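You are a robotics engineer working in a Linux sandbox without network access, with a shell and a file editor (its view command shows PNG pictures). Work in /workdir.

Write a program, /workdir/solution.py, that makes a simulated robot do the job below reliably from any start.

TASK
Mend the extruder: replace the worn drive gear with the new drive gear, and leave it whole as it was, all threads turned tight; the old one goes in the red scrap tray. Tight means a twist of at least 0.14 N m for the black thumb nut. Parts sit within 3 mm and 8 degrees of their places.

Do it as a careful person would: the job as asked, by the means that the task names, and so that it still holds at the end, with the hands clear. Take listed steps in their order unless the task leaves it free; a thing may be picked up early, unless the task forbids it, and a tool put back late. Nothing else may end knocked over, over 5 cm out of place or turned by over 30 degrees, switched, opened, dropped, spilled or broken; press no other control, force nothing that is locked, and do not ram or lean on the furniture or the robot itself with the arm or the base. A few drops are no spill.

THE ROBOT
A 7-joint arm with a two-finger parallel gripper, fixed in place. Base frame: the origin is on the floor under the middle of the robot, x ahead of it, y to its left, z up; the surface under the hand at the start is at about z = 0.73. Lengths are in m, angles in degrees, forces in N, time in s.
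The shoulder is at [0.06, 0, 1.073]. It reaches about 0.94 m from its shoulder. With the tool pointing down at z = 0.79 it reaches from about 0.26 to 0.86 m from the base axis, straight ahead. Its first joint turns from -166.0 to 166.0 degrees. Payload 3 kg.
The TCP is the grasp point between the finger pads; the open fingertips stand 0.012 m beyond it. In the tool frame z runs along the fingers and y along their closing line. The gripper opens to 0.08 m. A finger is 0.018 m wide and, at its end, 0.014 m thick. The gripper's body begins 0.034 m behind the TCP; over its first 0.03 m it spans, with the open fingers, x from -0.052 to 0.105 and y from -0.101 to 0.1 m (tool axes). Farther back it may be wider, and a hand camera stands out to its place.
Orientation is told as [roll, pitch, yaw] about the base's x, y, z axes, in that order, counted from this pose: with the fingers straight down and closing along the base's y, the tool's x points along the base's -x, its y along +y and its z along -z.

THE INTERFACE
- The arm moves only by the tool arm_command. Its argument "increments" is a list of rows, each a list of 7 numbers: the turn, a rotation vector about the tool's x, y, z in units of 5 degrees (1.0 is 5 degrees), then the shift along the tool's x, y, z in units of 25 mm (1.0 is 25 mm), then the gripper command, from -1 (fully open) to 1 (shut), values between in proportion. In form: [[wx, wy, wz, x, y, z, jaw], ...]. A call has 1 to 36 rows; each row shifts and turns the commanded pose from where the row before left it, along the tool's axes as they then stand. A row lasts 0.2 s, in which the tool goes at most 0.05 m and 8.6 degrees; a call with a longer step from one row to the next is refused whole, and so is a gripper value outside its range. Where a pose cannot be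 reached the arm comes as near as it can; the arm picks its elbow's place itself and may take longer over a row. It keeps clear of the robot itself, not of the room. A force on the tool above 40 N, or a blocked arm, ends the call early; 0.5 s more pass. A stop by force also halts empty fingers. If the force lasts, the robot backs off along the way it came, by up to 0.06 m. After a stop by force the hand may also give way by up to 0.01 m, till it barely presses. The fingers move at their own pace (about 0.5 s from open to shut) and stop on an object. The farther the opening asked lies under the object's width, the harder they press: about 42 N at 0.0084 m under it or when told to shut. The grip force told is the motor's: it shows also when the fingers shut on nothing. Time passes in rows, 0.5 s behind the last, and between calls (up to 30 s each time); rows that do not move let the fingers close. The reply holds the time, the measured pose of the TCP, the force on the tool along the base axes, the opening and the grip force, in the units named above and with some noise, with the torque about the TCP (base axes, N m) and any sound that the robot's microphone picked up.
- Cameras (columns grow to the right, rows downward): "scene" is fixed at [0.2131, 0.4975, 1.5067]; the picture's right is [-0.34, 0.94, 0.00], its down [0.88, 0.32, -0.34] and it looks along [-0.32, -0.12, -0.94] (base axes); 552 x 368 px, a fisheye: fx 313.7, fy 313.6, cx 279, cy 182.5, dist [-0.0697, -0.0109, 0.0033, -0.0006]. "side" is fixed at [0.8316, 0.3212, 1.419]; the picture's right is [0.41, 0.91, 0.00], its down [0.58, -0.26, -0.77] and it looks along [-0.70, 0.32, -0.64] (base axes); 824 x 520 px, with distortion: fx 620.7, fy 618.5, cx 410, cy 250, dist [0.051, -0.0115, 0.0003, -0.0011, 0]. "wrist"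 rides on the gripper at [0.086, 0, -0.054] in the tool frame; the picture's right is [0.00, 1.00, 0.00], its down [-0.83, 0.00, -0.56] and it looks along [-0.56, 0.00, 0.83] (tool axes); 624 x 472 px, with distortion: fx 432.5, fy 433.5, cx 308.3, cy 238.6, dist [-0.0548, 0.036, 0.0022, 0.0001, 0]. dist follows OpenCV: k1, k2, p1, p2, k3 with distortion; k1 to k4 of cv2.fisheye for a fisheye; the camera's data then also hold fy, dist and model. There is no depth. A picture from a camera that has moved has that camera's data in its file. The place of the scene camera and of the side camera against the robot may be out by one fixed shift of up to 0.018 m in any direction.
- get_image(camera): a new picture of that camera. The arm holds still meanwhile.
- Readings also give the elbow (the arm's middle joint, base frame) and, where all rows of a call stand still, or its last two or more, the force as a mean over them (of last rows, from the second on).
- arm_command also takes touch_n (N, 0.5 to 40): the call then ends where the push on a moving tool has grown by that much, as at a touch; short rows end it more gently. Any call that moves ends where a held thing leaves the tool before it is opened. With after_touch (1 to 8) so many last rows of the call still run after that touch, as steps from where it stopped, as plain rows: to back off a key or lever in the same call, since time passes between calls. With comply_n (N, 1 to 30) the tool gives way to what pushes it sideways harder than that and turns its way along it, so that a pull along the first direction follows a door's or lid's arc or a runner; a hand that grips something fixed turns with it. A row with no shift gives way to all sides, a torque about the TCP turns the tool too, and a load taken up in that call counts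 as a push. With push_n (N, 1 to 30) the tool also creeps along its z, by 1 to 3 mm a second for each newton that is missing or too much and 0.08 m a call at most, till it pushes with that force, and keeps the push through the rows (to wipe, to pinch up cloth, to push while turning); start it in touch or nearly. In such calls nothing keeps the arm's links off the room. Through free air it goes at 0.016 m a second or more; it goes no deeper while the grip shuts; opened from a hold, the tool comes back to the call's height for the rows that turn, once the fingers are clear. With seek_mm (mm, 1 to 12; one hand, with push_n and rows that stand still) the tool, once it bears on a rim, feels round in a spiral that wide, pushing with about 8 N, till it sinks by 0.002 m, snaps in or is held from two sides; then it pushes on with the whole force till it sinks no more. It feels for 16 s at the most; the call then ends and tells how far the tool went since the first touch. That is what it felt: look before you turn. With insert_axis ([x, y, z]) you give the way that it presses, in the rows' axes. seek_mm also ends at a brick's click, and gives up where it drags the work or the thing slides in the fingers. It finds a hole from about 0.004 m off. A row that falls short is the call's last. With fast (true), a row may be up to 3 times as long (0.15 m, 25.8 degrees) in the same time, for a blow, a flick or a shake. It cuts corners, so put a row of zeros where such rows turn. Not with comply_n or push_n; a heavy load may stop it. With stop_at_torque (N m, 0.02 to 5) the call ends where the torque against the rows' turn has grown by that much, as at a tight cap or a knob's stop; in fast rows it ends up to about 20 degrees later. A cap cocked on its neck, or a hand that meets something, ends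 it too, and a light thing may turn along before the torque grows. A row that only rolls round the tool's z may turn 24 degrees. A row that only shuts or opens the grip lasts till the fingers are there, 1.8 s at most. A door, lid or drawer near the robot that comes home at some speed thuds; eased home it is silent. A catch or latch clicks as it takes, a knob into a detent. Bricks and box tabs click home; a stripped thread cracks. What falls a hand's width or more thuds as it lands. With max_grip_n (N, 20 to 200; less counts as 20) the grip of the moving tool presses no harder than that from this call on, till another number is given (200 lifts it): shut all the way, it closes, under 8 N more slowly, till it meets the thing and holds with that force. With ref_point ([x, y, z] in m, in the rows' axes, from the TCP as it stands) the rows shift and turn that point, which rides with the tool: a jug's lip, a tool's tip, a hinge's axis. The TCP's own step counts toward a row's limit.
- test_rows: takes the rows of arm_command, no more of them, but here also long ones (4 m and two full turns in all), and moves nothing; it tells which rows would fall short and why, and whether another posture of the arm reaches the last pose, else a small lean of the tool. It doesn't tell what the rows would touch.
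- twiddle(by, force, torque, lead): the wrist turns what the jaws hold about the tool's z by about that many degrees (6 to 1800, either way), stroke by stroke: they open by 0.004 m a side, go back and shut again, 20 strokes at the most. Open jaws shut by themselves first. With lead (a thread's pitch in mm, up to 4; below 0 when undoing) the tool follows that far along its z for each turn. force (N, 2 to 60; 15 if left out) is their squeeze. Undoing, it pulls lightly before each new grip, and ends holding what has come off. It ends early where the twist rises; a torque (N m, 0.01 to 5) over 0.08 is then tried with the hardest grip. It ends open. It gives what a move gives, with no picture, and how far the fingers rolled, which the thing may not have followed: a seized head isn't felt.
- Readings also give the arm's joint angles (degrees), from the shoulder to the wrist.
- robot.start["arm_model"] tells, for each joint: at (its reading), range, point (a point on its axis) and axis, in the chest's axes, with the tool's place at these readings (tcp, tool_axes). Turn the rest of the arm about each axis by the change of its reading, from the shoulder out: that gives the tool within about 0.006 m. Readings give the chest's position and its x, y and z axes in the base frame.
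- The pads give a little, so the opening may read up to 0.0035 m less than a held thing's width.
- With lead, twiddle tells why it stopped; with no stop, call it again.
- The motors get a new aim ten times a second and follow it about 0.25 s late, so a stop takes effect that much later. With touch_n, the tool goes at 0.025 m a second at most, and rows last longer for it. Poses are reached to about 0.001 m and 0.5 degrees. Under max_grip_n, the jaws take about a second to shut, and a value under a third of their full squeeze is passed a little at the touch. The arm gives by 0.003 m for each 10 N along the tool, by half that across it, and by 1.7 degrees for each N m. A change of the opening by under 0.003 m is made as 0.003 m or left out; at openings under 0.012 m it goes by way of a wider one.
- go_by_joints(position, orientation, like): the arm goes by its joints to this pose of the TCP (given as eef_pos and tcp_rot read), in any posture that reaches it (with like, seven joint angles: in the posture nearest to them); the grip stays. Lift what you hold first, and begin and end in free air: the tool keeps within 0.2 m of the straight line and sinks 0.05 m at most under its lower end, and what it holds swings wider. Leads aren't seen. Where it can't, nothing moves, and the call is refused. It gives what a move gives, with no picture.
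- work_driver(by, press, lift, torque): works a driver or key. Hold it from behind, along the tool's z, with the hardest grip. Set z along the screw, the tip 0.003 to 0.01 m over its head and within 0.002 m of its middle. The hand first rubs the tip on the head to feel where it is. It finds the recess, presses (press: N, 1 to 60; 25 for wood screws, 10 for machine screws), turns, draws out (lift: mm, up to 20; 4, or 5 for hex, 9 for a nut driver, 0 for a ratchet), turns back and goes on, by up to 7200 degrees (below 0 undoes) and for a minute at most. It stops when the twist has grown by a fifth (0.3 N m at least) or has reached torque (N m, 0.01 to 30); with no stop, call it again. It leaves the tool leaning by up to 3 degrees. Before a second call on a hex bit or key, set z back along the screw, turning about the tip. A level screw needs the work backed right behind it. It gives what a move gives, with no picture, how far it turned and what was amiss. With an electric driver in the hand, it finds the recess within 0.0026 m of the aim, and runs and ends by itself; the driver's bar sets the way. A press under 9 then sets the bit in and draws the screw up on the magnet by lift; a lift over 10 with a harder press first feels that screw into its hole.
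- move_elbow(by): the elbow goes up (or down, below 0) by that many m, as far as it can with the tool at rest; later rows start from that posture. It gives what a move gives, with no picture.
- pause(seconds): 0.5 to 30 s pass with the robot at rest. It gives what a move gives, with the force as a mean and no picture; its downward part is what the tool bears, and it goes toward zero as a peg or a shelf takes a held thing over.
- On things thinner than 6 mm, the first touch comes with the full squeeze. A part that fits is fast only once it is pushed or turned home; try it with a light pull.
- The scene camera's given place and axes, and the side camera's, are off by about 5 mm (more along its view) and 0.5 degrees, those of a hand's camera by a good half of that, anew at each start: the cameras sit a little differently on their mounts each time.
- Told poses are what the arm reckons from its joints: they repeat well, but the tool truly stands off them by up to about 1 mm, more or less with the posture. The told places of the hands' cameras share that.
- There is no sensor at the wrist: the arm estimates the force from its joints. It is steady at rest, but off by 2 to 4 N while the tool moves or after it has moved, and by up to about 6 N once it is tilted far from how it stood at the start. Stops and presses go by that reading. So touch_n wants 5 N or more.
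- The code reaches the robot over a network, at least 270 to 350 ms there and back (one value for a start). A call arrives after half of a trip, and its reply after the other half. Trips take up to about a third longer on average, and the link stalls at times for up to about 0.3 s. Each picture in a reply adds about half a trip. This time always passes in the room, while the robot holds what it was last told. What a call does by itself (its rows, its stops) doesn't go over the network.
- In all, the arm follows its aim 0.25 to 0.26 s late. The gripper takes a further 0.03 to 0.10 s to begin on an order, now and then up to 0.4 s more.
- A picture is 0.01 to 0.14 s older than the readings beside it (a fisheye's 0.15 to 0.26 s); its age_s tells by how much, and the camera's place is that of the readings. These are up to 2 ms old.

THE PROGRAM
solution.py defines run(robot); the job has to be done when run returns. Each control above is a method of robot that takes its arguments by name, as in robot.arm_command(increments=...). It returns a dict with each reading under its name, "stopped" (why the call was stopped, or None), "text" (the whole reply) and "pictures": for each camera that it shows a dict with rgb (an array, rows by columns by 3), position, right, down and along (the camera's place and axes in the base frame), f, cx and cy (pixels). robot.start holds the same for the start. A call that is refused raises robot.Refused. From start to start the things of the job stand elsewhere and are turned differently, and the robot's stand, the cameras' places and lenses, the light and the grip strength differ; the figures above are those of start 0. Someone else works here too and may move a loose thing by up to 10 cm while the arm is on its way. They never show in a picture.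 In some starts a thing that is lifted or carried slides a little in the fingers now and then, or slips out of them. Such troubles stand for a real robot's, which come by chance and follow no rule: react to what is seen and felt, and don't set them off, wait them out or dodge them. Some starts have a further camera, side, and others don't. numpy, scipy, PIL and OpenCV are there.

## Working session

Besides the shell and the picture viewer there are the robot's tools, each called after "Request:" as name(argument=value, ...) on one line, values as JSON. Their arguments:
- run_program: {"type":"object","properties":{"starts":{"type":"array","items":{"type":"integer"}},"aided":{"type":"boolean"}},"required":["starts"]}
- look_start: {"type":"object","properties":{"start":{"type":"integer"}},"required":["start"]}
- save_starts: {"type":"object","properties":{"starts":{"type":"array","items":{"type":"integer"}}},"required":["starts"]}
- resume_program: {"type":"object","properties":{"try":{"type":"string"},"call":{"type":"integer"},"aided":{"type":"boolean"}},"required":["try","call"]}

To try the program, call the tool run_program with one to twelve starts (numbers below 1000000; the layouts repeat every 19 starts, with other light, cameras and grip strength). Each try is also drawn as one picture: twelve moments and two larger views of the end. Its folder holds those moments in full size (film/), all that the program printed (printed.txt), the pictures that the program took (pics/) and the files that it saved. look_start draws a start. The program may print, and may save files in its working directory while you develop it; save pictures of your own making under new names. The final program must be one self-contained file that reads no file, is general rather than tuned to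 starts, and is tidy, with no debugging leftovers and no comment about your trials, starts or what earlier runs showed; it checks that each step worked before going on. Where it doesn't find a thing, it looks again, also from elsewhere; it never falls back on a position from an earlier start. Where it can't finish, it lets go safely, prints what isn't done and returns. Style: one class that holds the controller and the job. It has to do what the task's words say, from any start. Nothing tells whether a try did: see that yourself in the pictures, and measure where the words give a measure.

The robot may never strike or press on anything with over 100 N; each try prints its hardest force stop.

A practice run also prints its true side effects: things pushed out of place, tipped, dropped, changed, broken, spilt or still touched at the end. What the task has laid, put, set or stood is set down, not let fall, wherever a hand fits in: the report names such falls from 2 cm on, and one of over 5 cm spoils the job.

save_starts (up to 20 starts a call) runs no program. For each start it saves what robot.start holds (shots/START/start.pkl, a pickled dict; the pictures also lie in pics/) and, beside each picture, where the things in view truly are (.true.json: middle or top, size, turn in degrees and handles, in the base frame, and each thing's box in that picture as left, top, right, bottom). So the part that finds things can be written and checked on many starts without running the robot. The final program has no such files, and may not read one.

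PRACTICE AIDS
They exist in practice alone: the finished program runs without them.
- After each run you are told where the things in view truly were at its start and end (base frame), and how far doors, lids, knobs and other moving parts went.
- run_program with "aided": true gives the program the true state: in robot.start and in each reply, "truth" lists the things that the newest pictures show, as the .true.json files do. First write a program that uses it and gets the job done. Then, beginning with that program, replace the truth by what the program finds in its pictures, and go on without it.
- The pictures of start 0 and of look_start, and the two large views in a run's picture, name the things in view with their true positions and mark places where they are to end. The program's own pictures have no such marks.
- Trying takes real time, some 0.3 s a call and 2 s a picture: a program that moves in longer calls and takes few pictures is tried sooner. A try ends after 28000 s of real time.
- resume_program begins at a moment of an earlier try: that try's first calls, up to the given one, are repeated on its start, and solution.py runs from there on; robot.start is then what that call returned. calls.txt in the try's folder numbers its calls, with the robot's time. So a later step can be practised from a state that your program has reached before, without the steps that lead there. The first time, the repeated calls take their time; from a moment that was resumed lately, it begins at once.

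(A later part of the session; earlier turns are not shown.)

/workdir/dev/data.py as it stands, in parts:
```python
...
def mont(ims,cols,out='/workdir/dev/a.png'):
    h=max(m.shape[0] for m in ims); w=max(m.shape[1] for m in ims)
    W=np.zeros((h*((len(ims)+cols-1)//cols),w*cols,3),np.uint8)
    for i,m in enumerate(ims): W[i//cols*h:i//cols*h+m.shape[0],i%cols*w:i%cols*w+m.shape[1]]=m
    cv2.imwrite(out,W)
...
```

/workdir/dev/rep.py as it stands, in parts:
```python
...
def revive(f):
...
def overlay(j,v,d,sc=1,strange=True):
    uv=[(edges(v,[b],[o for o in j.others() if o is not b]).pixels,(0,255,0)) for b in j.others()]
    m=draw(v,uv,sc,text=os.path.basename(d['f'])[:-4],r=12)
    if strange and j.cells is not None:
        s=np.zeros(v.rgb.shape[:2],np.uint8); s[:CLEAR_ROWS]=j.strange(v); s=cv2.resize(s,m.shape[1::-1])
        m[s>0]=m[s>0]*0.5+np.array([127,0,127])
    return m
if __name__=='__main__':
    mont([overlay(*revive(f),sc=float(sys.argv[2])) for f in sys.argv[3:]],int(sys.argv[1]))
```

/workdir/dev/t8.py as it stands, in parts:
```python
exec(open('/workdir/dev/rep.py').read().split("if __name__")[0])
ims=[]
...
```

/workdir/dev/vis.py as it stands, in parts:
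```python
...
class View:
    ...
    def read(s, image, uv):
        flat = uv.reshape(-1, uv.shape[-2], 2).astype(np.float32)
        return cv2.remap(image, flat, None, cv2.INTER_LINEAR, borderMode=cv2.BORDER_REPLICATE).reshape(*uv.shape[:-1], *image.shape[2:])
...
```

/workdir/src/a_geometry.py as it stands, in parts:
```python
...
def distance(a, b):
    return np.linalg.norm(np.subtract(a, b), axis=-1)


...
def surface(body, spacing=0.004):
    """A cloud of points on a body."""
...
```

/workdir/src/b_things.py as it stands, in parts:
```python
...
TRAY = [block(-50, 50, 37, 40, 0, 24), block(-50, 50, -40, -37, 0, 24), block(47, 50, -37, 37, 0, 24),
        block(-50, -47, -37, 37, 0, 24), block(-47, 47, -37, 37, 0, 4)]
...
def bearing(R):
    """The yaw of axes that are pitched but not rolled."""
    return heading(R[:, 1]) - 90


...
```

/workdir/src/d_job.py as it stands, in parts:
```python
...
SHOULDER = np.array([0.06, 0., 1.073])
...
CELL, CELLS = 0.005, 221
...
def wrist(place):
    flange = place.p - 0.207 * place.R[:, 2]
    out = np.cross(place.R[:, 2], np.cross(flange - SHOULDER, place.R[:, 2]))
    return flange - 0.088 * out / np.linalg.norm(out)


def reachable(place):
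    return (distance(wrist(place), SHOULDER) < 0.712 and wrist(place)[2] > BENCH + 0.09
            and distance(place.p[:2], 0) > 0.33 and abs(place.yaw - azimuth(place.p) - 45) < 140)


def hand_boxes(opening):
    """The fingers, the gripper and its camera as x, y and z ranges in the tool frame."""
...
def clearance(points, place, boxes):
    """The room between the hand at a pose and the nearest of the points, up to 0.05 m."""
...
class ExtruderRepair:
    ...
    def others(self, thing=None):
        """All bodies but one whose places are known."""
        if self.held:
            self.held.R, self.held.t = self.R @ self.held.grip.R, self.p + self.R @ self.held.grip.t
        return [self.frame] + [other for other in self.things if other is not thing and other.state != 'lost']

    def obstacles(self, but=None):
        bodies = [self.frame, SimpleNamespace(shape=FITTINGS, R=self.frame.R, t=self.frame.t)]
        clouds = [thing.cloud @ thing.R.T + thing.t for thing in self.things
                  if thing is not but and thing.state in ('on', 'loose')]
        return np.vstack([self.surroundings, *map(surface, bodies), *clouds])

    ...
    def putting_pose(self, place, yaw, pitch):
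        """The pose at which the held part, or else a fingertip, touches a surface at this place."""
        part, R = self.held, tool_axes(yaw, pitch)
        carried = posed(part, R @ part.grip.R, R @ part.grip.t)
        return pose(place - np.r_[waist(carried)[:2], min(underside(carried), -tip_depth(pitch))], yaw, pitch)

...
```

```bash
cd /workdir && export OMP_NUM_THREADS=1; grep -h " tray\|put worn" runs/014_start27/printed.txt runs/013_start1/printed.txt | cut -c1-200; grep "put pose\|scrap" runs/017_start39/log.txt | cut -c1-200; cat > dev/t10.py <<'EOF'
exec(open('/workdir/dev/rep.py').read().split("if __name__")[0])
f=sorted(glob.glob('/workdir/runs/017_start46/v*withdraw*'))[0]
j,v,d=revive(f); print(j.held.name,j.tray.t,bearing(j.tray.R))
pts=j.obstacles(); pts=pts[pts[:,2]>j.frame.t[2]+0.006]
spots = [j.tray.t + j.tray.R @ [x, y, TRAY[-1].high] for x in (0, 0.015, -0.015, 0.03, -0.03) for y in (0, 0.015, -0.015,-0.022)]
res=[]
for pitch in (0,10,-10,20,-20,30,-30):
    for sp in spots:
        for yaw in range(0,360,15):
            g=j.putting_pose(sp,yaw,pitch)
            if reachable(g): res.append((clearance(pts,g,hand_boxes(0.024)),clearance(j.surroundings,g,hand_boxes(0.024)),pitch,yaw,((sp-j.tray.t)@j.tray.R).round(3)[:2],distance(wrist(g),SHOULDER)))
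for r in sorted(res,key=lambda r:-r[0])[:10]: print(r)
m=np.zeros((CELLS,CELLS,3),np.uint8); m[j.bench]=120
for b in j.others():
    i=np.round((surface(b)-j.cells[0,0])[:,:2]/CELL).astype(int).clip(0,CELLS-1); m[i[:,0],i[:,1]]=(0,255,0)
mont([cv2.resize(m,None,fx=3,fy=3,interpolation=0),overlay(*revive(sorted(glob.glob('/workdir/runs/017_start46/v*'))[3]))],2)
EOF
python dev/t10.py
```

```text
 289.1 tray [-1.06e-02 -5.20e-03  9.10e+01 -1.80e+01] [0.215  0.826  0.7515] | [0.1722, 0.7674, 0.8389] [0.1, 0.0, 90.8] F [-0.6, 0.8, 0.3] w 0.0131 47.1 j7 -17.2 
 298.7 put worn dz 0.0031 | [0.2152, 0.8266, 0.7546] [0.0, -17.8, 91.2] F [0.4, 3.4, 0.0] w 0.0131 46.8 j7 -22.3 stopped in row 9: the force on the tool changed by as much as was aske
   !! MOVED 5.4 tray [0.424 0.743 0.734] -> [0.424 0.743 0.742] -133.0 0 hand [0.2934 0.5549 1.0492]
   !! MOVED 5.4 tray [0.424 0.743 0.742] -> [0.424 0.743 0.734] -133.0 None hand [0.2934 0.5549 1.0492]
   !! MOVED 5.4 tray [0.424 0.743 0.734] -> [0.424 0.743 0.742] -133.0 0 hand [0.2934 0.5549 1.0492]
   !! MOVED 7.9 tray [0.424 0.743 0.742] -> [0.424 0.743 0.734] -133.0 None hand [0.314  0.6927 0.9505]
   !! MOVED 7.9 tray [0.424 0.743 0.734] -> [0.424 0.743 0.742] -133.0 0 hand [0.314  0.6927 0.9505]
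   !! MOVED 7.9 tray [0.424 0.743 0.742] -> [0.424 0.743 0.734] -133.0 None hand [0.314  0.6927 0.9505]
   !! MOVED 7.9 tray [0.424 0.743 0.734] -> [0.424 0.743 0.742] -133.0 0 hand [0.314  0.6927 0.9505]
   !! MOVED 10.0 tray [0.424 0.743 0.742] -> [0.424 0.743 0.734] -133.0 None hand [0.3196 0.7235 0.8701]
   !! MOVED 10.0 tray [0.424 0.743 0.734] -> [0.424 0.743 0.742] -133.0 0 hand [0.3196 0.7235 0.8701]
   !! MOVED 10.0 tray [0.424 0.743 0.742] -> [0.424 0.743 0.734] -133.0 None hand [0.3196 0.7235 0.8701]
   !! MOVED 10.0 tray [0.424 0.743 0.734] -> [0.424 0.743 0.742] -133.0 0 hand [0.3196 0.7235 0.8701]
   !! MOVED 12.2 tray [0.424 0.743 0.742] -> [0.424 0.743 0.734] -133.0 None hand [0.3198 0.7221 0.8692]
   !! MOVED 12.2 tray [0.424 0.743 0.734] -> [0.424 0.743 0.742] -133.0 0 hand [0.3198 0.7221 0.8692]
   !! MOVED 13.3 tray [0.424 0.743 0.742] -> [0.424 0.743 0.734] -133.0 None hand [0.3194 0.7227 0.8797]
   !! MOVED 13.3 tray [0.424 0.743 0.734] -> [0.424 0.743 0.742] -133.0 0 hand [0.3194 0.7227 0.8797]
   !! MOVED 13.3 tray [0.424 0.743 0.742] -> [0.424 0.743 0.734] -133.0 None hand [0.3194 0.7227 0.8797]
   !! MOVED 13.3 tray [0.424 0.743 0.734] -> [0.424 0.743 0.742] -133.0 0 hand [0.3194 0.7227 0.8797]
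   !! MOVED 16.0 tray [0.424 0.743 0.742] -> [0.424 0.743 0.734] -133.0 None hand [0.3193 0.7227 0.88  ]
   !! MOVED 16.0 tray [0.424 0.743 0.734] -> [0.424 0.743 0.742] -133.0 0 hand [0.3193 0.7227 0.88  ]
   !! MOVED 17.1 tray [0.424 0.743 0.742] -> [0.424 0.743 0.734] -133.0 None hand [0.3192 0.7227 0.88  ]
   !! MOVED 17.1 tray [0.424 0.743 0.734] -> [0.424 0.743 0.742] -133.0 0 hand [0.3192 0.7227 0.88  ]
   !! MOVED 17.1 tray [0.424 0.743 0.742] -> [0.424 0.743 0.734] -133.0 None hand [0.3192 0.7227 0.88  ]
   !! MOVED 17.1 tray [0.424 0.743 0.734] -> [0.424 0.743 0.742] -133.0 0 hand [0.3192 0.7227 0.88  ]
   !! MOVED 19.3 tray [0.424 0.743 0.742] -> [0.424 0.743 0.734] -133.0 None hand [0.3189 0.7231 0.8801]
   !! MOVED 19.3 tray [0.424 0.743 0.734] -> [0.424 0.743 0.742] -133.0 0 hand [0.3189 0.7231 0.8801]
   !! MOVED 20.3 tray [0.424 0.743 0.742] -> [0.424 0.743 0.734] -133.0 None hand [0.3193 0.7223 0.8896]
   !! MOVED 20.3 tray [0.424 0.743 0.734] -> [0.424 0.743 0.742] -133.0 0 hand [0.3193 0.7223 0.8896]
   !! MOVED 20.3 tray [0.424 0.743 0.742] -> [0.424 0.743 0.734] -133.0 None hand [0.3193 0.7223 0.8896]
   !! MOVED 20.3 tray [0.424 0.743 0.734] -> [0.424 0.743 0.742] -133.0 0 hand [0.3193 0.7223 0.8896]
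   !! MOVED 22.4 tray [0.424 0.743 0.742] -> [0.424 0.743 0.734] -133.0 None hand [0.3192 0.7226 0.89  ]
   !! MOVED 22.4 tray [0.424 0.743 0.734] -> [0.424 0.743 0.742] -133.0 0 hand [0.3192 0.7226 0.89  ]
   !! MOVED 23.9 tray [0.424 0.743 0.742] -> [0.424 0.743 0.734] -133.0 None hand [0.3194 0.7231 0.8902]
   !! MOVED 23.9 tray [0.424 0.743 0.734] -> [0.424 0.743 0.742] -133.0 0 hand [0.3194 0.7231 0.8902]
   !! MOVED 25.2 tray [0.424 0.743 0.742] -> [0.424 0.743 0.734] -133.0 None hand [0.3194 0.7233 0.8454]
   !! MOVED 25.2 tray [0.424 0.743 0.734] -> [0.424 0.743 0.742] -133.0 0 hand [0.3194 0.7233 0.8454]
   !! MOVED 27.6 tray [0.424 0.743 0.742] -> [0.424 0.743 0.734] -133.0 None hand [0.3192 0.7229 0.8377]
   !! MOVED 27.6 tray [0.424 0.743 0.734] -> [0.424 0.743 0.742] -133.0 0 hand [0.3192 0.7229 0.8377]
   !! MOVED 28.7 tray [0.424 0.743 0.742] -> [0.424 0.743 0.734] -133.0 None hand [0.3196 0.7232 0.8539]
   !! MOVED 28.7 tray [0.424 0.743 0.734] -> [0.424 0.743 0.742] -133.0 0 hand [0.3196 0.7232 0.8539]
   !! MOVED 30.1 tray [0.424 0.743 0.742] -> [0.424 0.743 0.734] -133.0 None hand [0.3189 0.7236 0.8543]
   !! MOVED 30.1 tray [0.424 0.743 0.734] -> [0.424 0.743 0.742] -133.0 0 hand [0.3189 0.7236 0.8543]
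   !! MOVED 31.2 tray [0.424 0.743 0.742] -> [0.424 0.743 0.734] -133.0 None hand [0.3189 0.7239 0.8657]
   !! MOVED 31.2 tray [0.424 0.743 0.734] -> [0.424 0.743 0.742] -133.0 0 hand [0.3189 0.7239 0.8657]
   !! MOVED 32.3 tray [0.424 0.743 0.742] -> [0.424 0.743 0.734] -133.0 None hand [0.3188 0.724  0.8655]
   !! MOVED 32.3 tray [0.424 0.743 0.734] -> [0.424 0.743 0.742] -133.0 0 hand [0.3188 0.724  0.8655]
   !! MOVED 32.3 tray [0.424 0.743 0.742] -> [0.424 0.743 0.734] -133.0 None hand [0.3188 0.724  0.8655]
   !! MOVED 32.3 tray [0.424 0.743 0.734] -> [0.424 0.743 0.742] -133.0 0 hand [0.3188 0.724  0.8655]
   !! MOVED 34.0 tray [0.424 0.743 0.742] -> [0.424 0.743 0.734] -133.0 None hand [0.3197 0.723  0.8453]
   !! MOVED 34.0 tray [0.424 0.743 0.734] -> [0.424 0.743 0.742] -133.0 0 hand [0.3197 0.723  0.8453]
   !! MOVED 35.1 tray [0.424 0.743 0.742] -> [0.424 0.743 0.734] -133.0 None hand [0.3196 0.723  0.8453]
   !! MOVED 35.1 tray [0.424 0.743 0.734] -> [0.424 0.743 0.742] -133.0 0 hand [0.3196 0.723  0.8453]
   !! MOVED 36.4 tray [0.424 0.743 0.742] -> [0.424 0.743 0.734] -133.0 None hand [0.3187 0.7231 0.8458]
   !! MOVED 36.4 tray [0.424 0.743 0.734] -> [0.424 0.743 0.742] -133.0 0 hand [0.3187 0.7231 0.8458]
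   !! MOVED 38.3 tray [0.424 0.743 0.742] -> [0.424 0.743 0.734] -133.0 None hand [0.3187 0.7227 0.8223]
   !! MOVED 38.3 tray [0.424 0.743 0.734] -> [0.424 0.743 0.742] -133.0 0 hand [0.3187 0.7227 0.8223]
   !! MOVED 39.5 tray [0.424 0.743 0.742] -> [0.424 0.743 0.734] -133.0 None hand [0.3188 0.7231 0.8227]
   !! MOVED 39.5 tray [0.424 0.743 0.734] -> [0.424 0.743 0.742] -133.0 0 hand [0.3188 0.7231 0.8227]
   !! MOVED 41.4 tray [0.424 0.743 0.742] -> [0.424 0.743 0.734] -133.0 None hand [0.3191 0.7224 0.8352]
   !! MOVED 41.4 tray [0.424 0.743 0.734] -> [0.424 0.743 0.742] -133.0 0 hand [0.3191 0.7224 0.8352]
   !! MOVED 41.4 tray [0.424 0.743 0.742] -> [0.424 0.743 0.734] -133.0 None hand [0.3191 0.7224 0.8352]
   !! MOVED 41.4 tray [0.424 0.743 0.734] -> [0.424 0.743 0.742] -133.0 0 hand [0.3191 0.7224 0.8352]
   !! MOVED 43.1 tray [0.424 0.743 0.742] -> [0.424 0.743 0.734] -133.0 None hand [0.3191 0.7225 0.8546]
   !! MOVED 43.1 tray [0.424 0.743 0.734] -> [0.424 0.743 0.742] -133.0 0 hand [0.3191 0.7225 0.8546]
   !! MOVED 44.8 tray [0.424 0.743 0.742] -> [0.424 0.743 0.734] -133.0 None hand [0.3187 0.7231 0.8555]
   !! MOVED 44.8 tray [0.424 0.743 0.734] -> [0.424 0.743 0.742] -133.0 0 hand [0.3187 0.7231 0.8555]
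   !! MOVED 46.2 tray [0.424 0.743 0.742] -> [0.424 0.743 0.734] -133.0 None hand [0.3027 0.6241 0.8555]
   !! MOVED 46.2 tray [0.424 0.743 0.734] -> [0.424 0.743 0.742] -133.0 0 hand [0.3027 0.6241 0.8555]
   !! MOVED 46.2 tray [0.424 0.743 0.742] -> [0.424 0.743 0.734] -133.0 None hand [0.3027 0.6241 0.8555]
   !! MOVED 46.2 tray [0.424 0.743 0.734] -> [0.424 0.743 0.742] -133.0 0 hand [0.3027 0.6241 0.8555]
   !! MOVED 48.4 tray [0.424 0.743 0.742] -> [0.424 0.743 0.734] -133.0 None hand [0.3032 0.6249 0.7559]
   !! MOVED 48.4 tray [0.424 0.743 0.734] -> [0.424 0.743 0.742] -133.0 0 hand [0.3032 0.6249 0.7559]
   !! MOVED 51.0 tray [0.424 0.743 0.742] -> [0.424 0.743 0.734] -133.0 None hand [0.304  0.6248 0.7444]
   !! MOVED 51.0 tray [0.424 0.743 0.734] -> [0.424 0.743 0.742] -133.0 0 hand [0.304  0.6248 0.7444]
   !! MOVED 52.3 tray [0.424 0.743 0.742] -> [0.424 0.743 0.734] -133.0 None hand [0.304  0.6249 0.7444]
   !! MOVED 52.3 tray [0.424 0.743 0.734] -> [0.424 0.743 0.742] -133.0 0 hand [0.304  0.6249 0.7444]
   !! MOVED 54.1 tray [0.424 0.743 0.742] -> [0.424 0.743 0.734] -133.0 None hand [0.3022 0.6239 0.8543]
   !! MOVED 54.1 tray [0.424 0.743 0.734] -> [0.424 0.743 0.742] -133.0 0 hand [0.3022 0.6239 0.8543]
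   !! MOVED 54.1 tray [0.424 0.743 0.742] -> [0.424 0.743 0.734] -133.0 None hand [0.3022 0.6239 0.8543]
   !! MOVED 54.1 tray [0.424 0.743 0.734] -> [0.424 0.743 0.742] -133.0 0 hand [0.3022 0.6239 0.8543]
   !! MOVED 55.9 tray [0.424 0.743 0.742] -> [0.424 0.743 0.734] -133.0 None hand [0.3023 0.6242 0.8545]
   !! MOVED 55.9 tray [0.424 0.743 0.734] -> [0.424 0.743 0.742] -133.0 0 hand [0.3023 0.6242 0.8545]
   !! MOVED 57.0 tray [0.424 0.743 0.742] -> [0.424 0.743 0.734] -133.0 None hand [0.3022 0.6241 0.8654]
   !! MOVED 57.0 tray [0.424 0.743 0.734] -> [0.424 0.743 0.742] -133.0 0 hand [0.3022 0.6241 0.8654]
   !! MOVED 58.6 tray [0.424 0.743 0.742] -> [0.424 0.743 0.734] -133.0 None hand [0.3017 0.6247 0.8659]
   !! MOVED 58.6 tray [0.424 0.743 0.734] -> [0.424 0.743 0.742] -133.0 0 hand [0.3017 0.6247 0.8659]
   !! MOVED 60.0 tray [0.424 0.743 0.742] -> [0.424 0.743 0.734] -133.0 None hand [0.2809 0.7299 0.8657]
   !! MOVED 60.0 tray [0.424 0.743 0.734] -> [0.424 0.743 0.742] -133.0 0 hand [0.2809 0.7299 0.8657]
   !! MOVED 60.0 tray [0.424 0.743 0.742] -> [0.424 0.743 0.734] -133.0 None hand [0.2809 0.7299 0.8657]
   !! MOVED 60.0 tray [0.424 0.743 0.734] -> [0.424 0.743 0.742] -133.0 0 hand [0.2809 0.7299 0.8657]
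   !! MOVED 61.7 tray [0.424 0.743 0.742] -> [0.424 0.743 0.734] -133.0 None hand [0.281  0.7284 0.8451]
   !! MOVED 61.7 tray [0.424 0.743 0.734] -> [0.424 0.743 0.742] -133.0 0 hand [0.281  0.7284 0.8451]
   !! MOVED 62.8 tray [0.424 0.743 0.742] -> [0.424 0.743 0.734] -133.0 None hand [0.2811 0.7298 0.8435]
   !! MOVED 62.8 tray [0.424 0.743 0.734] -> [0.424 0.743 0.742] -133.0 0 hand [0.2811 0.7298 0.8435]
   !! MOVED 63.8 tray [0.424 0.743 0.742] -> [0.424 0.743 0.734] -133.0 None hand [0.2811 0.7296 0.8433]
   !! MOVED 63.8 tray [0.424 0.743 0.734] -> [0.424 0.743 0.742] -133.0 0 hand [0.2811 0.7296 0.8433]
   !! MOVED 65.7 tray [0.424 0.743 0.742] -> [0.424 0.743 0.734] -133.0 None hand [0.2808 0.7288 0.8202]
   !! MOVED 65.7 tray [0.424 0.743 0.734] -> [0.424 0.743 0.742] -133.0 0 hand [0.2808 0.7288 0.8202]
   !! MOVED 67.0 tray [0.424 0.743 0.742] -> [0.424 0.743 0.734] -133.0 None hand [0.2805 0.7293 0.8202]
   !! MOVED 67.0 tray [0.424 0.743 0.734] -> [0.424 0.743 0.742] -133.0 0 hand [0.2805 0.7293 0.8202]
   !! MOVED 70.1 tray [0.424 0.743 0.742] -> [0.424 0.743 0.734] -133.0 None hand [0.2807 0.7292 0.8207]
   !! MOVED 70.1 tray [0.424 0.743 0.734] -> [0.424 0.743 0.742] -133.0 0 hand [0.2807 0.7292 0.8207]
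   !! MOVED 73.3 tray [0.424 0.743 0.742] -> [0.424 0.743 0.734] -133.0 None hand [0.2802 0.7294 0.8206]
   !! MOVED 73.3 tray [0.424 0.743 0.734] -> [0.424 0.743 0.742] -133.0 0 hand [0.2802 0.7294 0.8206]
   !! MOVED 74.4 tray [0.424 0.743 0.742] -> [0.424 0.743 0.734] -133.0 None hand [0.2803 0.7294 0.8206]
   !! MOVED 74.4 tray [0.424 0.743 0.734] -> [0.424 0.743 0.742] -133.0 0 hand [0.2803 0.7294 0.8206]
   !! MOVED 77.6 tray [0.424 0.743 0.742] -> [0.424 0.743 0.734] -133.0 None hand [0.2809 0.7296 0.8214]
   !! MOVED 77.6 tray [0.424 0.743 0.734] -> [0.424 0.743 0.742] -133.0 0 hand [0.2809 0.7296 0.8214]
   !! MOVED 80.8 tray [0.424 0.743 0.742] -> [0.424 0.743 0.734] -133.0 None hand [0.2805 0.7298 0.8213]
   !! MOVED 80.8 tray [0.424 0.743 0.734] -> [0.424 0.743 0.742] -133.0 0 hand [0.2805 0.7298 0.8213]
   !! MOVED 81.9 tray [0.424 0.743 0.742] -> [0.424 0.743 0.734] -133.0 None hand [0.2806 0.7296 0.821 ]
   !! MOVED 81.9 tray [0.424 0.743 0.734] -> [0.424 0.743 0.742] -133.0 0 hand [0.2806 0.7296 0.821 ]
   !! MOVED 85.1 tray [0.424 0.743 0.742] -> [0.424 0.743 0.734] -133.0 None hand [0.281  0.7291 0.8219]
   !! MOVED 85.1 tray [0.424 0.743 0.734] -> [0.424 0.743 0.742] -133.0 0 hand [0.281  0.7291 0.8219]
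   !! MOVED 88.4 tray [0.424 0.743 0.742] -> [0.424 0.743 0.734] -133.0 None hand [0.2814 0.7289 0.8212]
   !! MOVED 88.4 tray [0.424 0.743 0.734] -> [0.424 0.743 0.742] -133.0 0 hand [0.2814 0.7289 0.8212]
   !! MOVED 89.4 tray [0.424 0.743 0.742] -> [0.424 0.743 0.734] -133.0 None hand [0.2811 0.7288 0.8212]
   !! MOVED 89.4 tray [0.424 0.743 0.734] -> [0.424 0.743 0.742] -133.0 0 hand [0.2811 0.7288 0.8212]
   !! MOVED 92.7 tray [0.424 0.743 0.742] -> [0.424 0.743 0.734] -133.0 None hand [0.2806 0.7292 0.8218]
   !! MOVED 92.7 tray [0.424 0.743 0.734] -> [0.424 0.743 0.742] -133.0 0 hand [0.2806 0.7292 0.8218]
   !! MOVED 96.0 tray [0.424 0.743 0.742] -> [0.424 0.743 0.734] -133.0 None hand [0.2811 0.7292 0.8222]
   !! MOVED 96.0 tray [0.424 0.743 0.734] -> [0.424 0.743 0.742] -133.0 0 hand [0.2811 0.7292 0.8222]
   !! MOVED 97.0 tray [0.424 0.743 0.742] -> [0.424 0.743 0.734] -133.0 None hand [0.2804 0.7293 0.8228]
   !! MOVED 97.0 tray [0.424 0.743 0.734] -> [0.424 0.743 0.742] -133.0 0 hand [0.2804 0.7293 0.8228]
   !! MOVED 100.4 tray [0.424 0.743 0.742] -> [0.424 0.743 0.734] -133.0 None hand [0.2809 0.7292 0.823 ]
   !! MOVED 100.4 tray [0.424 0.743 0.734] -> [0.424 0.743 0.742] -133.0 0 hand [0.2809 0.7292 0.823 ]
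   !! MOVED 103.7 tray [0.424 0.743 0.742] -> [0.424 0.743 0.734] -133.0 None hand [0.2804 0.7287 0.823 ]
   !! MOVED 103.7 tray [0.424 0.743 0.734] -> [0.424 0.743 0.742] -133.0 0 hand [0.2804 0.7287 0.823 ]
   !! MOVED 104.7 tray [0.424 0.743 0.742] -> [0.424 0.743 0.734] -133.0 None hand [0.2808 0.7289 0.8228]
   !! MOVED 104.7 tray [0.424 0.743 0.734] -> [0.424 0.743 0.742] -133.0 0 hand [0.2808 0.7289 0.8228]
   !! MOVED 107.9 tray [0.424 0.743 0.742] -> [0.424 0.743 0.734] -133.0 None hand [0.2807 0.7289 0.8234]
   !! MOVED 107.9 tray [0.424 0.743 0.734] -> [0.424 0.743 0.742] -133.0 0 hand [0.2807 0.7289 0.8234]
   !! MOVED 111.2 tray [0.424 0.743 0.742] -> [0.424 0.743 0.734] -133.0 None hand [0.2807 0.7293 0.8227]
   !! MOVED 111.2 tray [0.424 0.743 0.734] -> [0.424 0.743 0.742] -133.0 0 hand [0.2807 0.7293 0.8227]
   !! MOVED 112.4 tray [0.424 0.743 0.742] -> [0.424 0.743 0.734] -133.0 None hand [0.2811 0.7293 0.8238]
   !! MOVED 112.4 tray [0.424 0.743 0.734] -> [0.424 0.743 0.742] -133.0 0 hand [0.2811 0.7293 0.8238]
   !! MOVED 115.8 tray [0.424 0.743 0.742] -> [0.424 0.743 0.734] -133.0 None hand [0.2807 0.729  0.8241]
   !! MOVED 115.8 tray [0.424 0.743 0.734] -> [0.424 0.743 0.742] -133.0 0 hand [0.2807 0.729  0.8241]
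   !! MOVED 119.1 tray [0.424 0.743 0.742] -> [0.424 0.743 0.734] -133.0 None hand [0.2807 0.7293 0.8229]
   !! MOVED 119.1 tray [0.424 0.743 0.734] -> [0.424 0.743 0.742] -133.0 0 hand [0.2807 0.7293 0.8229]
   !! MOVED 120.1 tray [0.424 0.743 0.742] -> [0.424 0.743 0.734] -133.0 None hand [0.281  0.7291 0.8238]
   !! MOVED 120.1 tray [0.424 0.743 0.734] -> [0.424 0.743 0.742] -133.0 0 hand [0.281  0.7291 0.8238]
   !! MOVED 123.4 tray [0.424 0.743 0.742] -> [0.424 0.743 0.734] -133.0 None hand [0.2806 0.729  0.8245]
< truncated lines 145-589 >
... 0.743 0.734] -> [0.424 0.743 0.742] -133.0 0 hand [0.3577 0.7183 0.8363]
   !! MOVED 507.4 tray [0.424 0.743 0.742] -> [0.424 0.743 0.734] -133.0 None hand [0.3577 0.7182 0.8363]
   !! MOVED 507.4 tray [0.424 0.743 0.734] -> [0.424 0.743 0.742] -133.0 0 hand [0.3577 0.7182 0.8363]
   !! MOVED 508.4 tray [0.424 0.743 0.742] -> [0.424 0.743 0.734] -133.0 None hand [0.3586 0.7179 0.8362]
   !! MOVED 508.4 tray [0.424 0.743 0.734] -> [0.424 0.743 0.742] -133.0 0 hand [0.3586 0.7179 0.8362]
   !! MOVED 510.9 tray [0.424 0.743 0.742] -> [0.424 0.743 0.734] -133.0 None hand [0.3581 0.7176 0.8253]
   !! MOVED 510.9 tray [0.424 0.743 0.734] -> [0.424 0.743 0.742] -133.0 0 hand [0.3581 0.7176 0.8253]
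   !! MOVED 513.9 tray [0.424 0.743 0.742] -> [0.424 0.743 0.734] -133.0 None hand [0.3572 0.7173 0.8245]
   !! MOVED 513.9 tray [0.424 0.743 0.734] -> [0.424 0.743 0.742] -133.0 0 hand [0.3572 0.7173 0.8245]
   !! MOVED 515.5 tray [0.424 0.743 0.742] -> [0.424 0.743 0.734] -133.0 None hand [0.3572 0.7173 0.8246]
   !! MOVED 515.5 tray [0.424 0.743 0.734] -> [0.424 0.743 0.742] -133.0 0 hand [0.3572 0.7173 0.8246]
   !! MOVED 516.9 tray [0.424 0.743 0.742] -> [0.424 0.743 0.734] -133.0 None hand [0.3572 0.7173 0.8246]
   !! MOVED 516.9 tray [0.424 0.743 0.734] -> [0.424 0.743 0.742] -133.0 0 hand [0.3572 0.7173 0.8246]
   !! MOVED 520.6 tray [0.424 0.743 0.742] -> [0.424 0.743 0.734] -133.0 None hand [0.359  0.7177 0.8249]
   !! MOVED 520.6 tray [0.424 0.743 0.734] -> [0.424 0.743 0.742] -133.0 0 hand [0.359  0.7177 0.8249]
   !! MOVED 521.6 tray [0.424 0.743 0.742] -> [0.424 0.743 0.734] -133.0 None hand [0.3577 0.717  0.824 ]
   !! MOVED 521.6 tray [0.424 0.743 0.734] -> [0.424 0.743 0.742] -133.0 0 hand [0.3577 0.717  0.824 ]
   !! MOVED 524.9 tray [0.424 0.743 0.742] -> [0.424 0.743 0.734] -133.0 None hand [0.3576 0.7171 0.8239]
   !! MOVED 524.9 tray [0.424 0.743 0.734] -> [0.424 0.743 0.742] -133.0 0 hand [0.3576 0.7171 0.8239]
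   !! MOVED 528.1 tray [0.424 0.743 0.742] -> [0.424 0.743 0.734] -133.0 None hand [0.3572 0.717  0.8248]
   !! MOVED 528.1 tray [0.424 0.743 0.734] -> [0.424 0.743 0.742] -133.0 0 hand [0.3572 0.717  0.8248]
   !! MOVED 529.2 tray [0.424 0.743 0.742] -> [0.424 0.743 0.734] -133.0 None hand [0.3575 0.7169 0.8235]
   !! MOVED 529.2 tray [0.424 0.743 0.734] -> [0.424 0.743 0.742] -133.0 0 hand [0.3575 0.7169 0.8235]
   !! MOVED 533.2 tray [0.424 0.743 0.742] -> [0.424 0.743 0.734] -133.0 None hand [0.3578 0.7171 0.8233]
   !! MOVED 533.2 tray [0.424 0.743 0.734] -> [0.424 0.743 0.742] -133.0 0 hand [0.3578 0.7171 0.8233]
   !! MOVED 537.0 tray [0.424 0.743 0.742] -> [0.424 0.743 0.734] -133.0 None hand [0.3575 0.7172 0.8246]
   !! MOVED 537.0 tray [0.424 0.743 0.734] -> [0.424 0.743 0.742] -133.0 0 hand [0.3575 0.7172 0.8246]
   !! MOVED 538.1 tray [0.424 0.743 0.742] -> [0.424 0.743 0.734] -133.0 None hand [0.3576 0.7168 0.8235]
   !! MOVED 538.1 tray [0.424 0.743 0.734] -> [0.424 0.743 0.742] -133.0 0 hand [0.3576 0.7168 0.8235]
   !! MOVED 542.1 tray [0.424 0.743 0.742] -> [0.424 0.743 0.734] -133.0 None hand [0.3579 0.7169 0.8232]
   !! MOVED 542.1 tray [0.424 0.743 0.734] -> [0.424 0.743 0.742] -133.0 0 hand [0.3579 0.7169 0.8232]
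   !! MOVED 546.1 tray [0.424 0.743 0.742] -> [0.424 0.743 0.734] -133.0 None hand [0.3584 0.7171 0.8237]
   !! MOVED 546.1 tray [0.424 0.743 0.734] -> [0.424 0.743 0.742] -133.0 0 hand [0.3584 0.7171 0.8237]
   !! MOVED 547.4 tray [0.424 0.743 0.742] -> [0.424 0.743 0.734] -133.0 None hand [0.3583 0.7168 0.8227]
   !! MOVED 547.4 tray [0.424 0.743 0.734] -> [0.424 0.743 0.742] -133.0 0 hand [0.3583 0.7168 0.8227]
   !! MOVED 550.6 tray [0.424 0.743 0.742] -> [0.424 0.743 0.734] -133.0 None hand [0.3576 0.717  0.8226]
   !! MOVED 550.6 tray [0.424 0.743 0.734] -> [0.424 0.743 0.742] -133.0 0 hand [0.3576 0.717  0.8226]
   !! MOVED 553.9 tray [0.424 0.743 0.742] -> [0.424 0.743 0.734] -133.0 None hand [0.3584 0.717  0.8238]
   !! MOVED 553.9 tray [0.424 0.743 0.734] -> [0.424 0.743 0.742] -133.0 0 hand [0.3584 0.717  0.8238]
   !! MOVED 554.9 tray [0.424 0.743 0.742] -> [0.424 0.743 0.734] -133.0 None hand [0.358  0.7168 0.8227]
   !! MOVED 554.9 tray [0.424 0.743 0.734] -> [0.424 0.743 0.742] -133.0 0 hand [0.358  0.7168 0.8227]
   !! MOVED 558.1 tray [0.424 0.743 0.742] -> [0.424 0.743 0.734] -133.0 None hand [0.3575 0.7169 0.8225]
   !! MOVED 558.1 tray [0.424 0.743 0.734] -> [0.424 0.743 0.742] -133.0 0 hand [0.3575 0.7169 0.8225]
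   !! MOVED 561.5 tray [0.424 0.743 0.742] -> [0.424 0.743 0.734] -133.0 None hand [0.3578 0.7169 0.8227]
   !! MOVED 561.5 tray [0.424 0.743 0.734] -> [0.424 0.743 0.742] -133.0 0 hand [0.3578 0.7169 0.8227]
   !! MOVED 562.6 tray [0.424 0.743 0.742] -> [0.424 0.743 0.734] -133.0 None hand [0.3576 0.7171 0.8228]
   !! MOVED 562.6 tray [0.424 0.743 0.734] -> [0.424 0.743 0.742] -133.0 0 hand [0.3576 0.7171 0.8228]
   !! MOVED 565.9 tray [0.424 0.743 0.742] -> [0.424 0.743 0.734] -133.0 None hand [0.3578 0.7172 0.8216]
   !! MOVED 565.9 tray [0.424 0.743 0.734] -> [0.424 0.743 0.742] -133.0 0 hand [0.3578 0.7172 0.8216]
   !! MOVED 568.9 tray [0.424 0.743 0.742] -> [0.424 0.743 0.734] -133.0 None hand [0.3579 0.7175 0.8217]
   !! MOVED 568.9 tray [0.424 0.743 0.734] -> [0.424 0.743 0.742] -133.0 0 hand [0.3579 0.7175 0.8217]
   !! MOVED 570.0 tray [0.424 0.743 0.742] -> [0.424 0.743 0.734] -133.0 None hand [0.3574 0.7174 0.8208]
   !! MOVED 570.0 tray [0.424 0.743 0.734] -> [0.424 0.743 0.742] -133.0 0 hand [0.3574 0.7174 0.8208]
   !! MOVED 574.0 tray [0.424 0.743 0.742] -> [0.424 0.743 0.734] -133.0 None hand [0.3577 0.7171 0.8205]
   !! MOVED 574.0 tray [0.424 0.743 0.734] -> [0.424 0.743 0.742] -133.0 0 hand [0.3577 0.7171 0.8205]
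   !! MOVED 577.4 tray [0.424 0.743 0.742] -> [0.424 0.743 0.734] -133.0 None hand [0.358  0.7168 0.8217]
   !! MOVED 577.4 tray [0.424 0.743 0.734] -> [0.424 0.743 0.742] -133.0 0 hand [0.358  0.7168 0.8217]
   !! MOVED 579.2 tray [0.424 0.743 0.742] -> [0.424 0.743 0.734] -133.0 None hand [0.3579 0.7169 0.8204]
   !! MOVED 579.2 tray [0.424 0.743 0.734] -> [0.424 0.743 0.742] -133.0 0 hand [0.3579 0.7169 0.8204]
   !! MOVED 582.4 tray [0.424 0.743 0.742] -> [0.424 0.743 0.734] -133.0 None hand [0.3578 0.7171 0.8202]
   !! MOVED 582.4 tray [0.424 0.743 0.734] -> [0.424 0.743 0.742] -133.0 0 hand [0.3578 0.7171 0.8202]
   !! MOVED 585.9 tray [0.424 0.743 0.742] -> [0.424 0.743 0.734] -133.0 None hand [0.3585 0.7167 0.8209]
   !! MOVED 585.9 tray [0.424 0.743 0.734] -> [0.424 0.743 0.742] -133.0 0 hand [0.3585 0.7167 0.8209]
   !! MOVED 587.0 tray [0.424 0.743 0.742] -> [0.424 0.743 0.734] -133.0 None hand [0.3584 0.7168 0.8209]
   !! MOVED 587.0 tray [0.424 0.743 0.734] -> [0.424 0.743 0.742] -133.0 0 hand [0.3584 0.7168 0.8209]
   !! MOVED 590.2 tray [0.424 0.743 0.742] -> [0.424 0.743 0.734] -133.0 None hand [0.3587 0.7171 0.8208]
   !! MOVED 590.2 tray [0.424 0.743 0.734] -> [0.424 0.743 0.742] -133.0 0 hand [0.3587 0.7171 0.8208]
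   !! MOVED 593.5 tray [0.424 0.743 0.742] -> [0.424 0.743 0.734] -133.0 None hand [0.3583 0.7172 0.8202]
   !! MOVED 593.5 tray [0.424 0.743 0.734] -> [0.424 0.743 0.742] -133.0 0 hand [0.3583 0.7172 0.8202]
   !! MOVED 594.5 tray [0.424 0.743 0.742] -> [0.424 0.743 0.734] -133.0 None hand [0.3585 0.7169 0.8204]
   !! MOVED 594.5 tray [0.424 0.743 0.734] -> [0.424 0.743 0.742] -133.0 0 hand [0.3585 0.7169 0.8204]
   !! MOVED 597.8 tray [0.424 0.743 0.742] -> [0.424 0.743 0.734] -133.0 None hand [0.3576 0.7171 0.8204]
   !! MOVED 597.8 tray [0.424 0.743 0.734] -> [0.424 0.743 0.742] -133.0 0 hand [0.3576 0.7171 0.8204]
   !! MOVED 599.1 tray [0.424 0.743 0.742] -> [0.424 0.743 0.734] -133.0 None hand [0.3576 0.7169 0.8201]
   !! MOVED 599.1 tray [0.424 0.743 0.734] -> [0.424 0.743 0.742] -133.0 0 hand [0.3576 0.7169 0.8201]
   !! MOVED 600.9 tray [0.424 0.743 0.742] -> [0.424 0.743 0.734] -133.0 None hand [0.3577 0.7167 0.8643]
   !! MOVED 600.9 tray [0.424 0.743 0.734] -> [0.424 0.743 0.742] -133.0 0 hand [0.3577 0.7167 0.8643]
   !! MOVED 600.9 tray [0.424 0.743 0.742] -> [0.424 0.743 0.734] -133.0 None hand [0.3577 0.7167 0.8643]
   !! MOVED 600.9 tray [0.424 0.743 0.734] -> [0.424 0.743 0.742] -133.0 0 hand [0.3577 0.7167 0.8643]
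   !! MOVED 602.8 tray [0.424 0.743 0.742] -> [0.424 0.743 0.734] -133.0 None hand [0.3577 0.7167 0.8641]
   !! MOVED 602.8 tray [0.424 0.743 0.734] -> [0.424 0.743 0.742] -133.0 0 hand [0.3577 0.7167 0.8641]
   !! MOVED 604.5 tray [0.424 0.743 0.742] -> [0.424 0.743 0.734] -133.0 None hand [0.3575 0.7171 0.8651]
   !! MOVED 604.5 tray [0.424 0.743 0.734] -> [0.424 0.743 0.742] -133.0 0 hand [0.3575 0.7171 0.8651]
   !! MOVED 606.0 tray [0.424 0.743 0.742] -> [0.424 0.743 0.734] -133.0 None hand [0.3033 0.6237 0.8549]
   !! MOVED 606.0 tray [0.424 0.743 0.734] -> [0.424 0.743 0.742] -133.0 0 hand [0.3033 0.6237 0.8549]
   !! MOVED 606.0 tray [0.424 0.743 0.742] -> [0.424 0.743 0.734] -133.0 None hand [0.3033 0.6237 0.8549]
   !! MOVED 606.0 tray [0.424 0.743 0.734] -> [0.424 0.743 0.742] -133.0 0 hand [0.3033 0.6237 0.8549]
   !! MOVED 608.2 tray [0.424 0.743 0.742] -> [0.424 0.743 0.734] -133.0 None hand [0.3039 0.6241 0.7929]
   !! MOVED 608.2 tray [0.424 0.743 0.734] -> [0.424 0.743 0.742] -133.0 0 hand [0.3039 0.6241 0.7929]
   !! MOVED 608.2 tray [0.424 0.743 0.742] -> [0.424 0.743 0.734] -133.0 None hand [0.3039 0.6241 0.7929]
   !! MOVED 608.2 tray [0.424 0.743 0.734] -> [0.424 0.743 0.742] -133.0 0 hand [0.3039 0.6241 0.7929]
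   !! MOVED 610.0 tray [0.424 0.743 0.742] -> [0.424 0.743 0.734] -133.0 None hand [0.304  0.6242 0.7687]
   !! MOVED 610.0 tray [0.424 0.743 0.734] -> [0.424 0.743 0.742] -133.0 0 hand [0.304  0.6242 0.7687]
   !! MOVED 611.1 tray [0.424 0.743 0.742] -> [0.424 0.743 0.734] -133.0 None hand [0.3043 0.6241 0.7677]
   !! MOVED 611.1 tray [0.424 0.743 0.734] -> [0.424 0.743 0.742] -133.0 0 hand [0.3043 0.6241 0.7677]
   !! MOVED 613.0 tray [0.424 0.743 0.742] -> [0.424 0.743 0.734] -133.0 None hand [0.3035 0.6246 0.7443]
   !! MOVED 613.0 tray [0.424 0.743 0.734] -> [0.424 0.743 0.742] -133.0 0 hand [0.3035 0.6246 0.7443]
   !! MOVED 614.8 tray [0.424 0.743 0.742] -> [0.424 0.743 0.734] -133.0 None hand [0.3036 0.6245 0.7443]
   !! MOVED 614.8 tray [0.424 0.743 0.734] -> [0.424 0.743 0.742] -133.0 0 hand [0.3036 0.6245 0.7443]
   !! MOVED 616.3 tray [0.424 0.743 0.742] -> [0.424 0.743 0.734] -133.0 None hand [0.3043 0.6235 0.7739]
   !! MOVED 616.3 tray [0.424 0.743 0.734] -> [0.424 0.743 0.742] -133.0 0 hand [0.3043 0.6235 0.7739]
   !! MOVED 617.9 tray [0.424 0.743 0.742] -> [0.424 0.743 0.734] -133.0 None hand [0.3039 0.6233 0.8543]
   !! MOVED 617.9 tray [0.424 0.743 0.734] -> [0.424 0.743 0.742] -133.0 0 hand [0.3039 0.6233 0.8543]
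   !! MOVED 619.7 tray [0.424 0.743 0.742] -> [0.424 0.743 0.734] -133.0 None hand [0.3049 0.6235 0.8553]
   !! MOVED 619.7 tray [0.424 0.743 0.734] -> [0.424 0.743 0.742] -133.0 0 hand [0.3049 0.6235 0.8553]
   !! MOVED 621.2 tray [0.424 0.743 0.742] -> [0.424 0.743 0.734] -133.0 None hand [0.3197 0.723  0.8551]
   !! MOVED 621.2 tray [0.424 0.743 0.734] -> [0.424 0.743 0.742] -133.0 0 hand [0.3197 0.723  0.8551]
   !! MOVED 621.2 tray [0.424 0.743 0.742] -> [0.424 0.743 0.734] -133.0 None hand [0.3197 0.723  0.8551]
   !! MOVED 621.2 tray [0.424 0.743 0.734] -> [0.424 0.743 0.742] -133.0 0 hand [0.3197 0.723  0.8551]
   !! MOVED 623.2 tray [0.424 0.743 0.742] -> [0.424 0.743 0.734] -133.0 None hand [0.3194 0.7229 0.8345]
   !! MOVED 623.2 tray [0.424 0.743 0.734] -> [0.424 0.743 0.742] -133.0 0 hand [0.3194 0.7229 0.8345]
   !! MOVED 625.7 tray [0.424 0.743 0.742] -> [0.424 0.743 0.734] -133.0 None hand [0.3195 0.7231 0.8236]
   !! MOVED 625.7 tray [0.424 0.743 0.734] -> [0.424 0.743 0.742] -133.0 0 hand [0.3195 0.7231 0.8236]
   !! MOVED 630.6 tray [0.424 0.743 0.742] -> [0.424 0.743 0.734] -133.0 None hand [0.3191 0.723  0.8221]
   !! MOVED 630.6 tray [0.424 0.743 0.734] -> [0.424 0.743 0.742] -133.0 0 hand [0.3191 0.723  0.8221]
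   !! MOVED 631.9 tray [0.424 0.743 0.742] -> [0.424 0.743 0.734] -133.0 None hand [0.3194 0.7237 0.8228]
   !! MOVED 631.9 tray [0.424 0.743 0.734] -> [0.424 0.743 0.742] -133.0 0 hand [0.3194 0.7237 0.8228]
   !! MOVED 633.7 tray [0.424 0.743 0.742] -> [0.424 0.743 0.734] -133.0 None hand [0.3199 0.7239 0.8658]
   !! MOVED 633.7 tray [0.424 0.743 0.734] -> [0.424 0.743 0.742] -133.0 0 hand [0.3199 0.7239 0.8658]
   !! MOVED 633.7 tray [0.424 0.743 0.742] -> [0.424 0.743 0.734] -133.0 None hand [0.3199 0.7239 0.8658]
   !! MOVED 633.7 tray [0.424 0.743 0.734] -> [0.424 0.743 0.742] -133.0 0 hand [0.3199 0.7239 0.8658]
   !! MOVED 637.4 tray [0.424 0.743 0.742] -> [0.424 0.743 0.734] -133.0 None hand [0.3112 0.6738 0.9515]
   !! MOVED 637.4 tray [0.424 0.743 0.734] -> [0.424 0.743 0.742] -133.0 0 hand [0.3112 0.6738 0.9515]
   !! MOVED 637.4 tray [0.424 0.743 0.742] -> [0.424 0.743 0.734] -133.0 None hand [0.3112 0.6738 0.9515]
   !! MOVED 637.4 tray [0.424 0.743 0.734] -> [0.424 0.743 0.742] -133.0 0 hand [0.3112 0.6738 0.9515]
  44.7 #23  found scrap tray loose [0.4247, 0.741, 0.7413] tilt 0 yaw 49 | true err [0.7, -2.0, -0.7] tilt 0 yaw -133.0
  60.6 #33   > put pose([0.3664, 0.6343, 0.7431] y81 p0 room 0.0122) 0
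 196.4 #106   > put pose([0.2842, 0.6269, 0.7425] y81 p0 room 0.0269) 0
 320.9 #173   > put pose([0.2218, 0.6166, 0.743] y81 p0 room 0.0128) 0
 372.5 #202   > put pose([0.1324, 0.6916, 0.7431] y81 p0 room 0.0291) 0
 395.9 #214  > scrap
 404.3 #220   > put pose([0.4145, 0.7294, 0.7521] y21 p-10 room 0.0028) 0
worn gear [0.23265387 0.83794566 0.7301    ] -0.238582030812438
(np.float64(-0.004676732041993578), np.float64(0.023689002630051137), -30, 75, array([ 0.015, -0.   ]), np.float64(0.7020431443709929))
(np.float64(-0.004694442438762294), np.float64(0.0391424317137684), -20, 75, array([ 0.015, -0.015]), np.float64(0.7067716671303835))
(np.float64(-0.006616542307826587), np.float64(0.03362207420639246), -20, 60, array([ 0.015, -0.015]), np.float64(0.7091895354052177))
(np.float64(-0.006816418293376345), np.float64(0.03337336363906163), -30, 60, array([ 0.03 , -0.015]), np.float64(0.6936993106976539))
(np.float64(-0.007121300578337115), np.float64(0.04060538665327664), -20, 60, array([ 0.015, -0.022]), np.float64(0.7024950518459094))
(np.float64(-0.007453116932011552), np.float64(0.040792693212319445), -20, 60, array([ 0.03 , -0.022]), np.float64(0.7055632103641133))
(np.float64(-0.007677353331124079), np.float64(0.04616626728976572), -20, 75, array([ 0.03 , -0.022]), np.float64(0.7034233902183963))
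(np.float64(-0.007686537755723254), np.float64(0.039184740875830994), -20, 75, array([ 0.03 , -0.015]), np.float64(0.7100605869603878))
(np.float64(-0.007696039733989277), np.float64(0.018562421184740666), -30, 60, array([0.03, 0.  ]), np.float64(0.7078618989547705))
(np.float64(-0.007778348778011573), np.float64(0.023678135865486553), -30, 75, array([0.03, 0.  ]), np.float64(0.7052318502489122))
```

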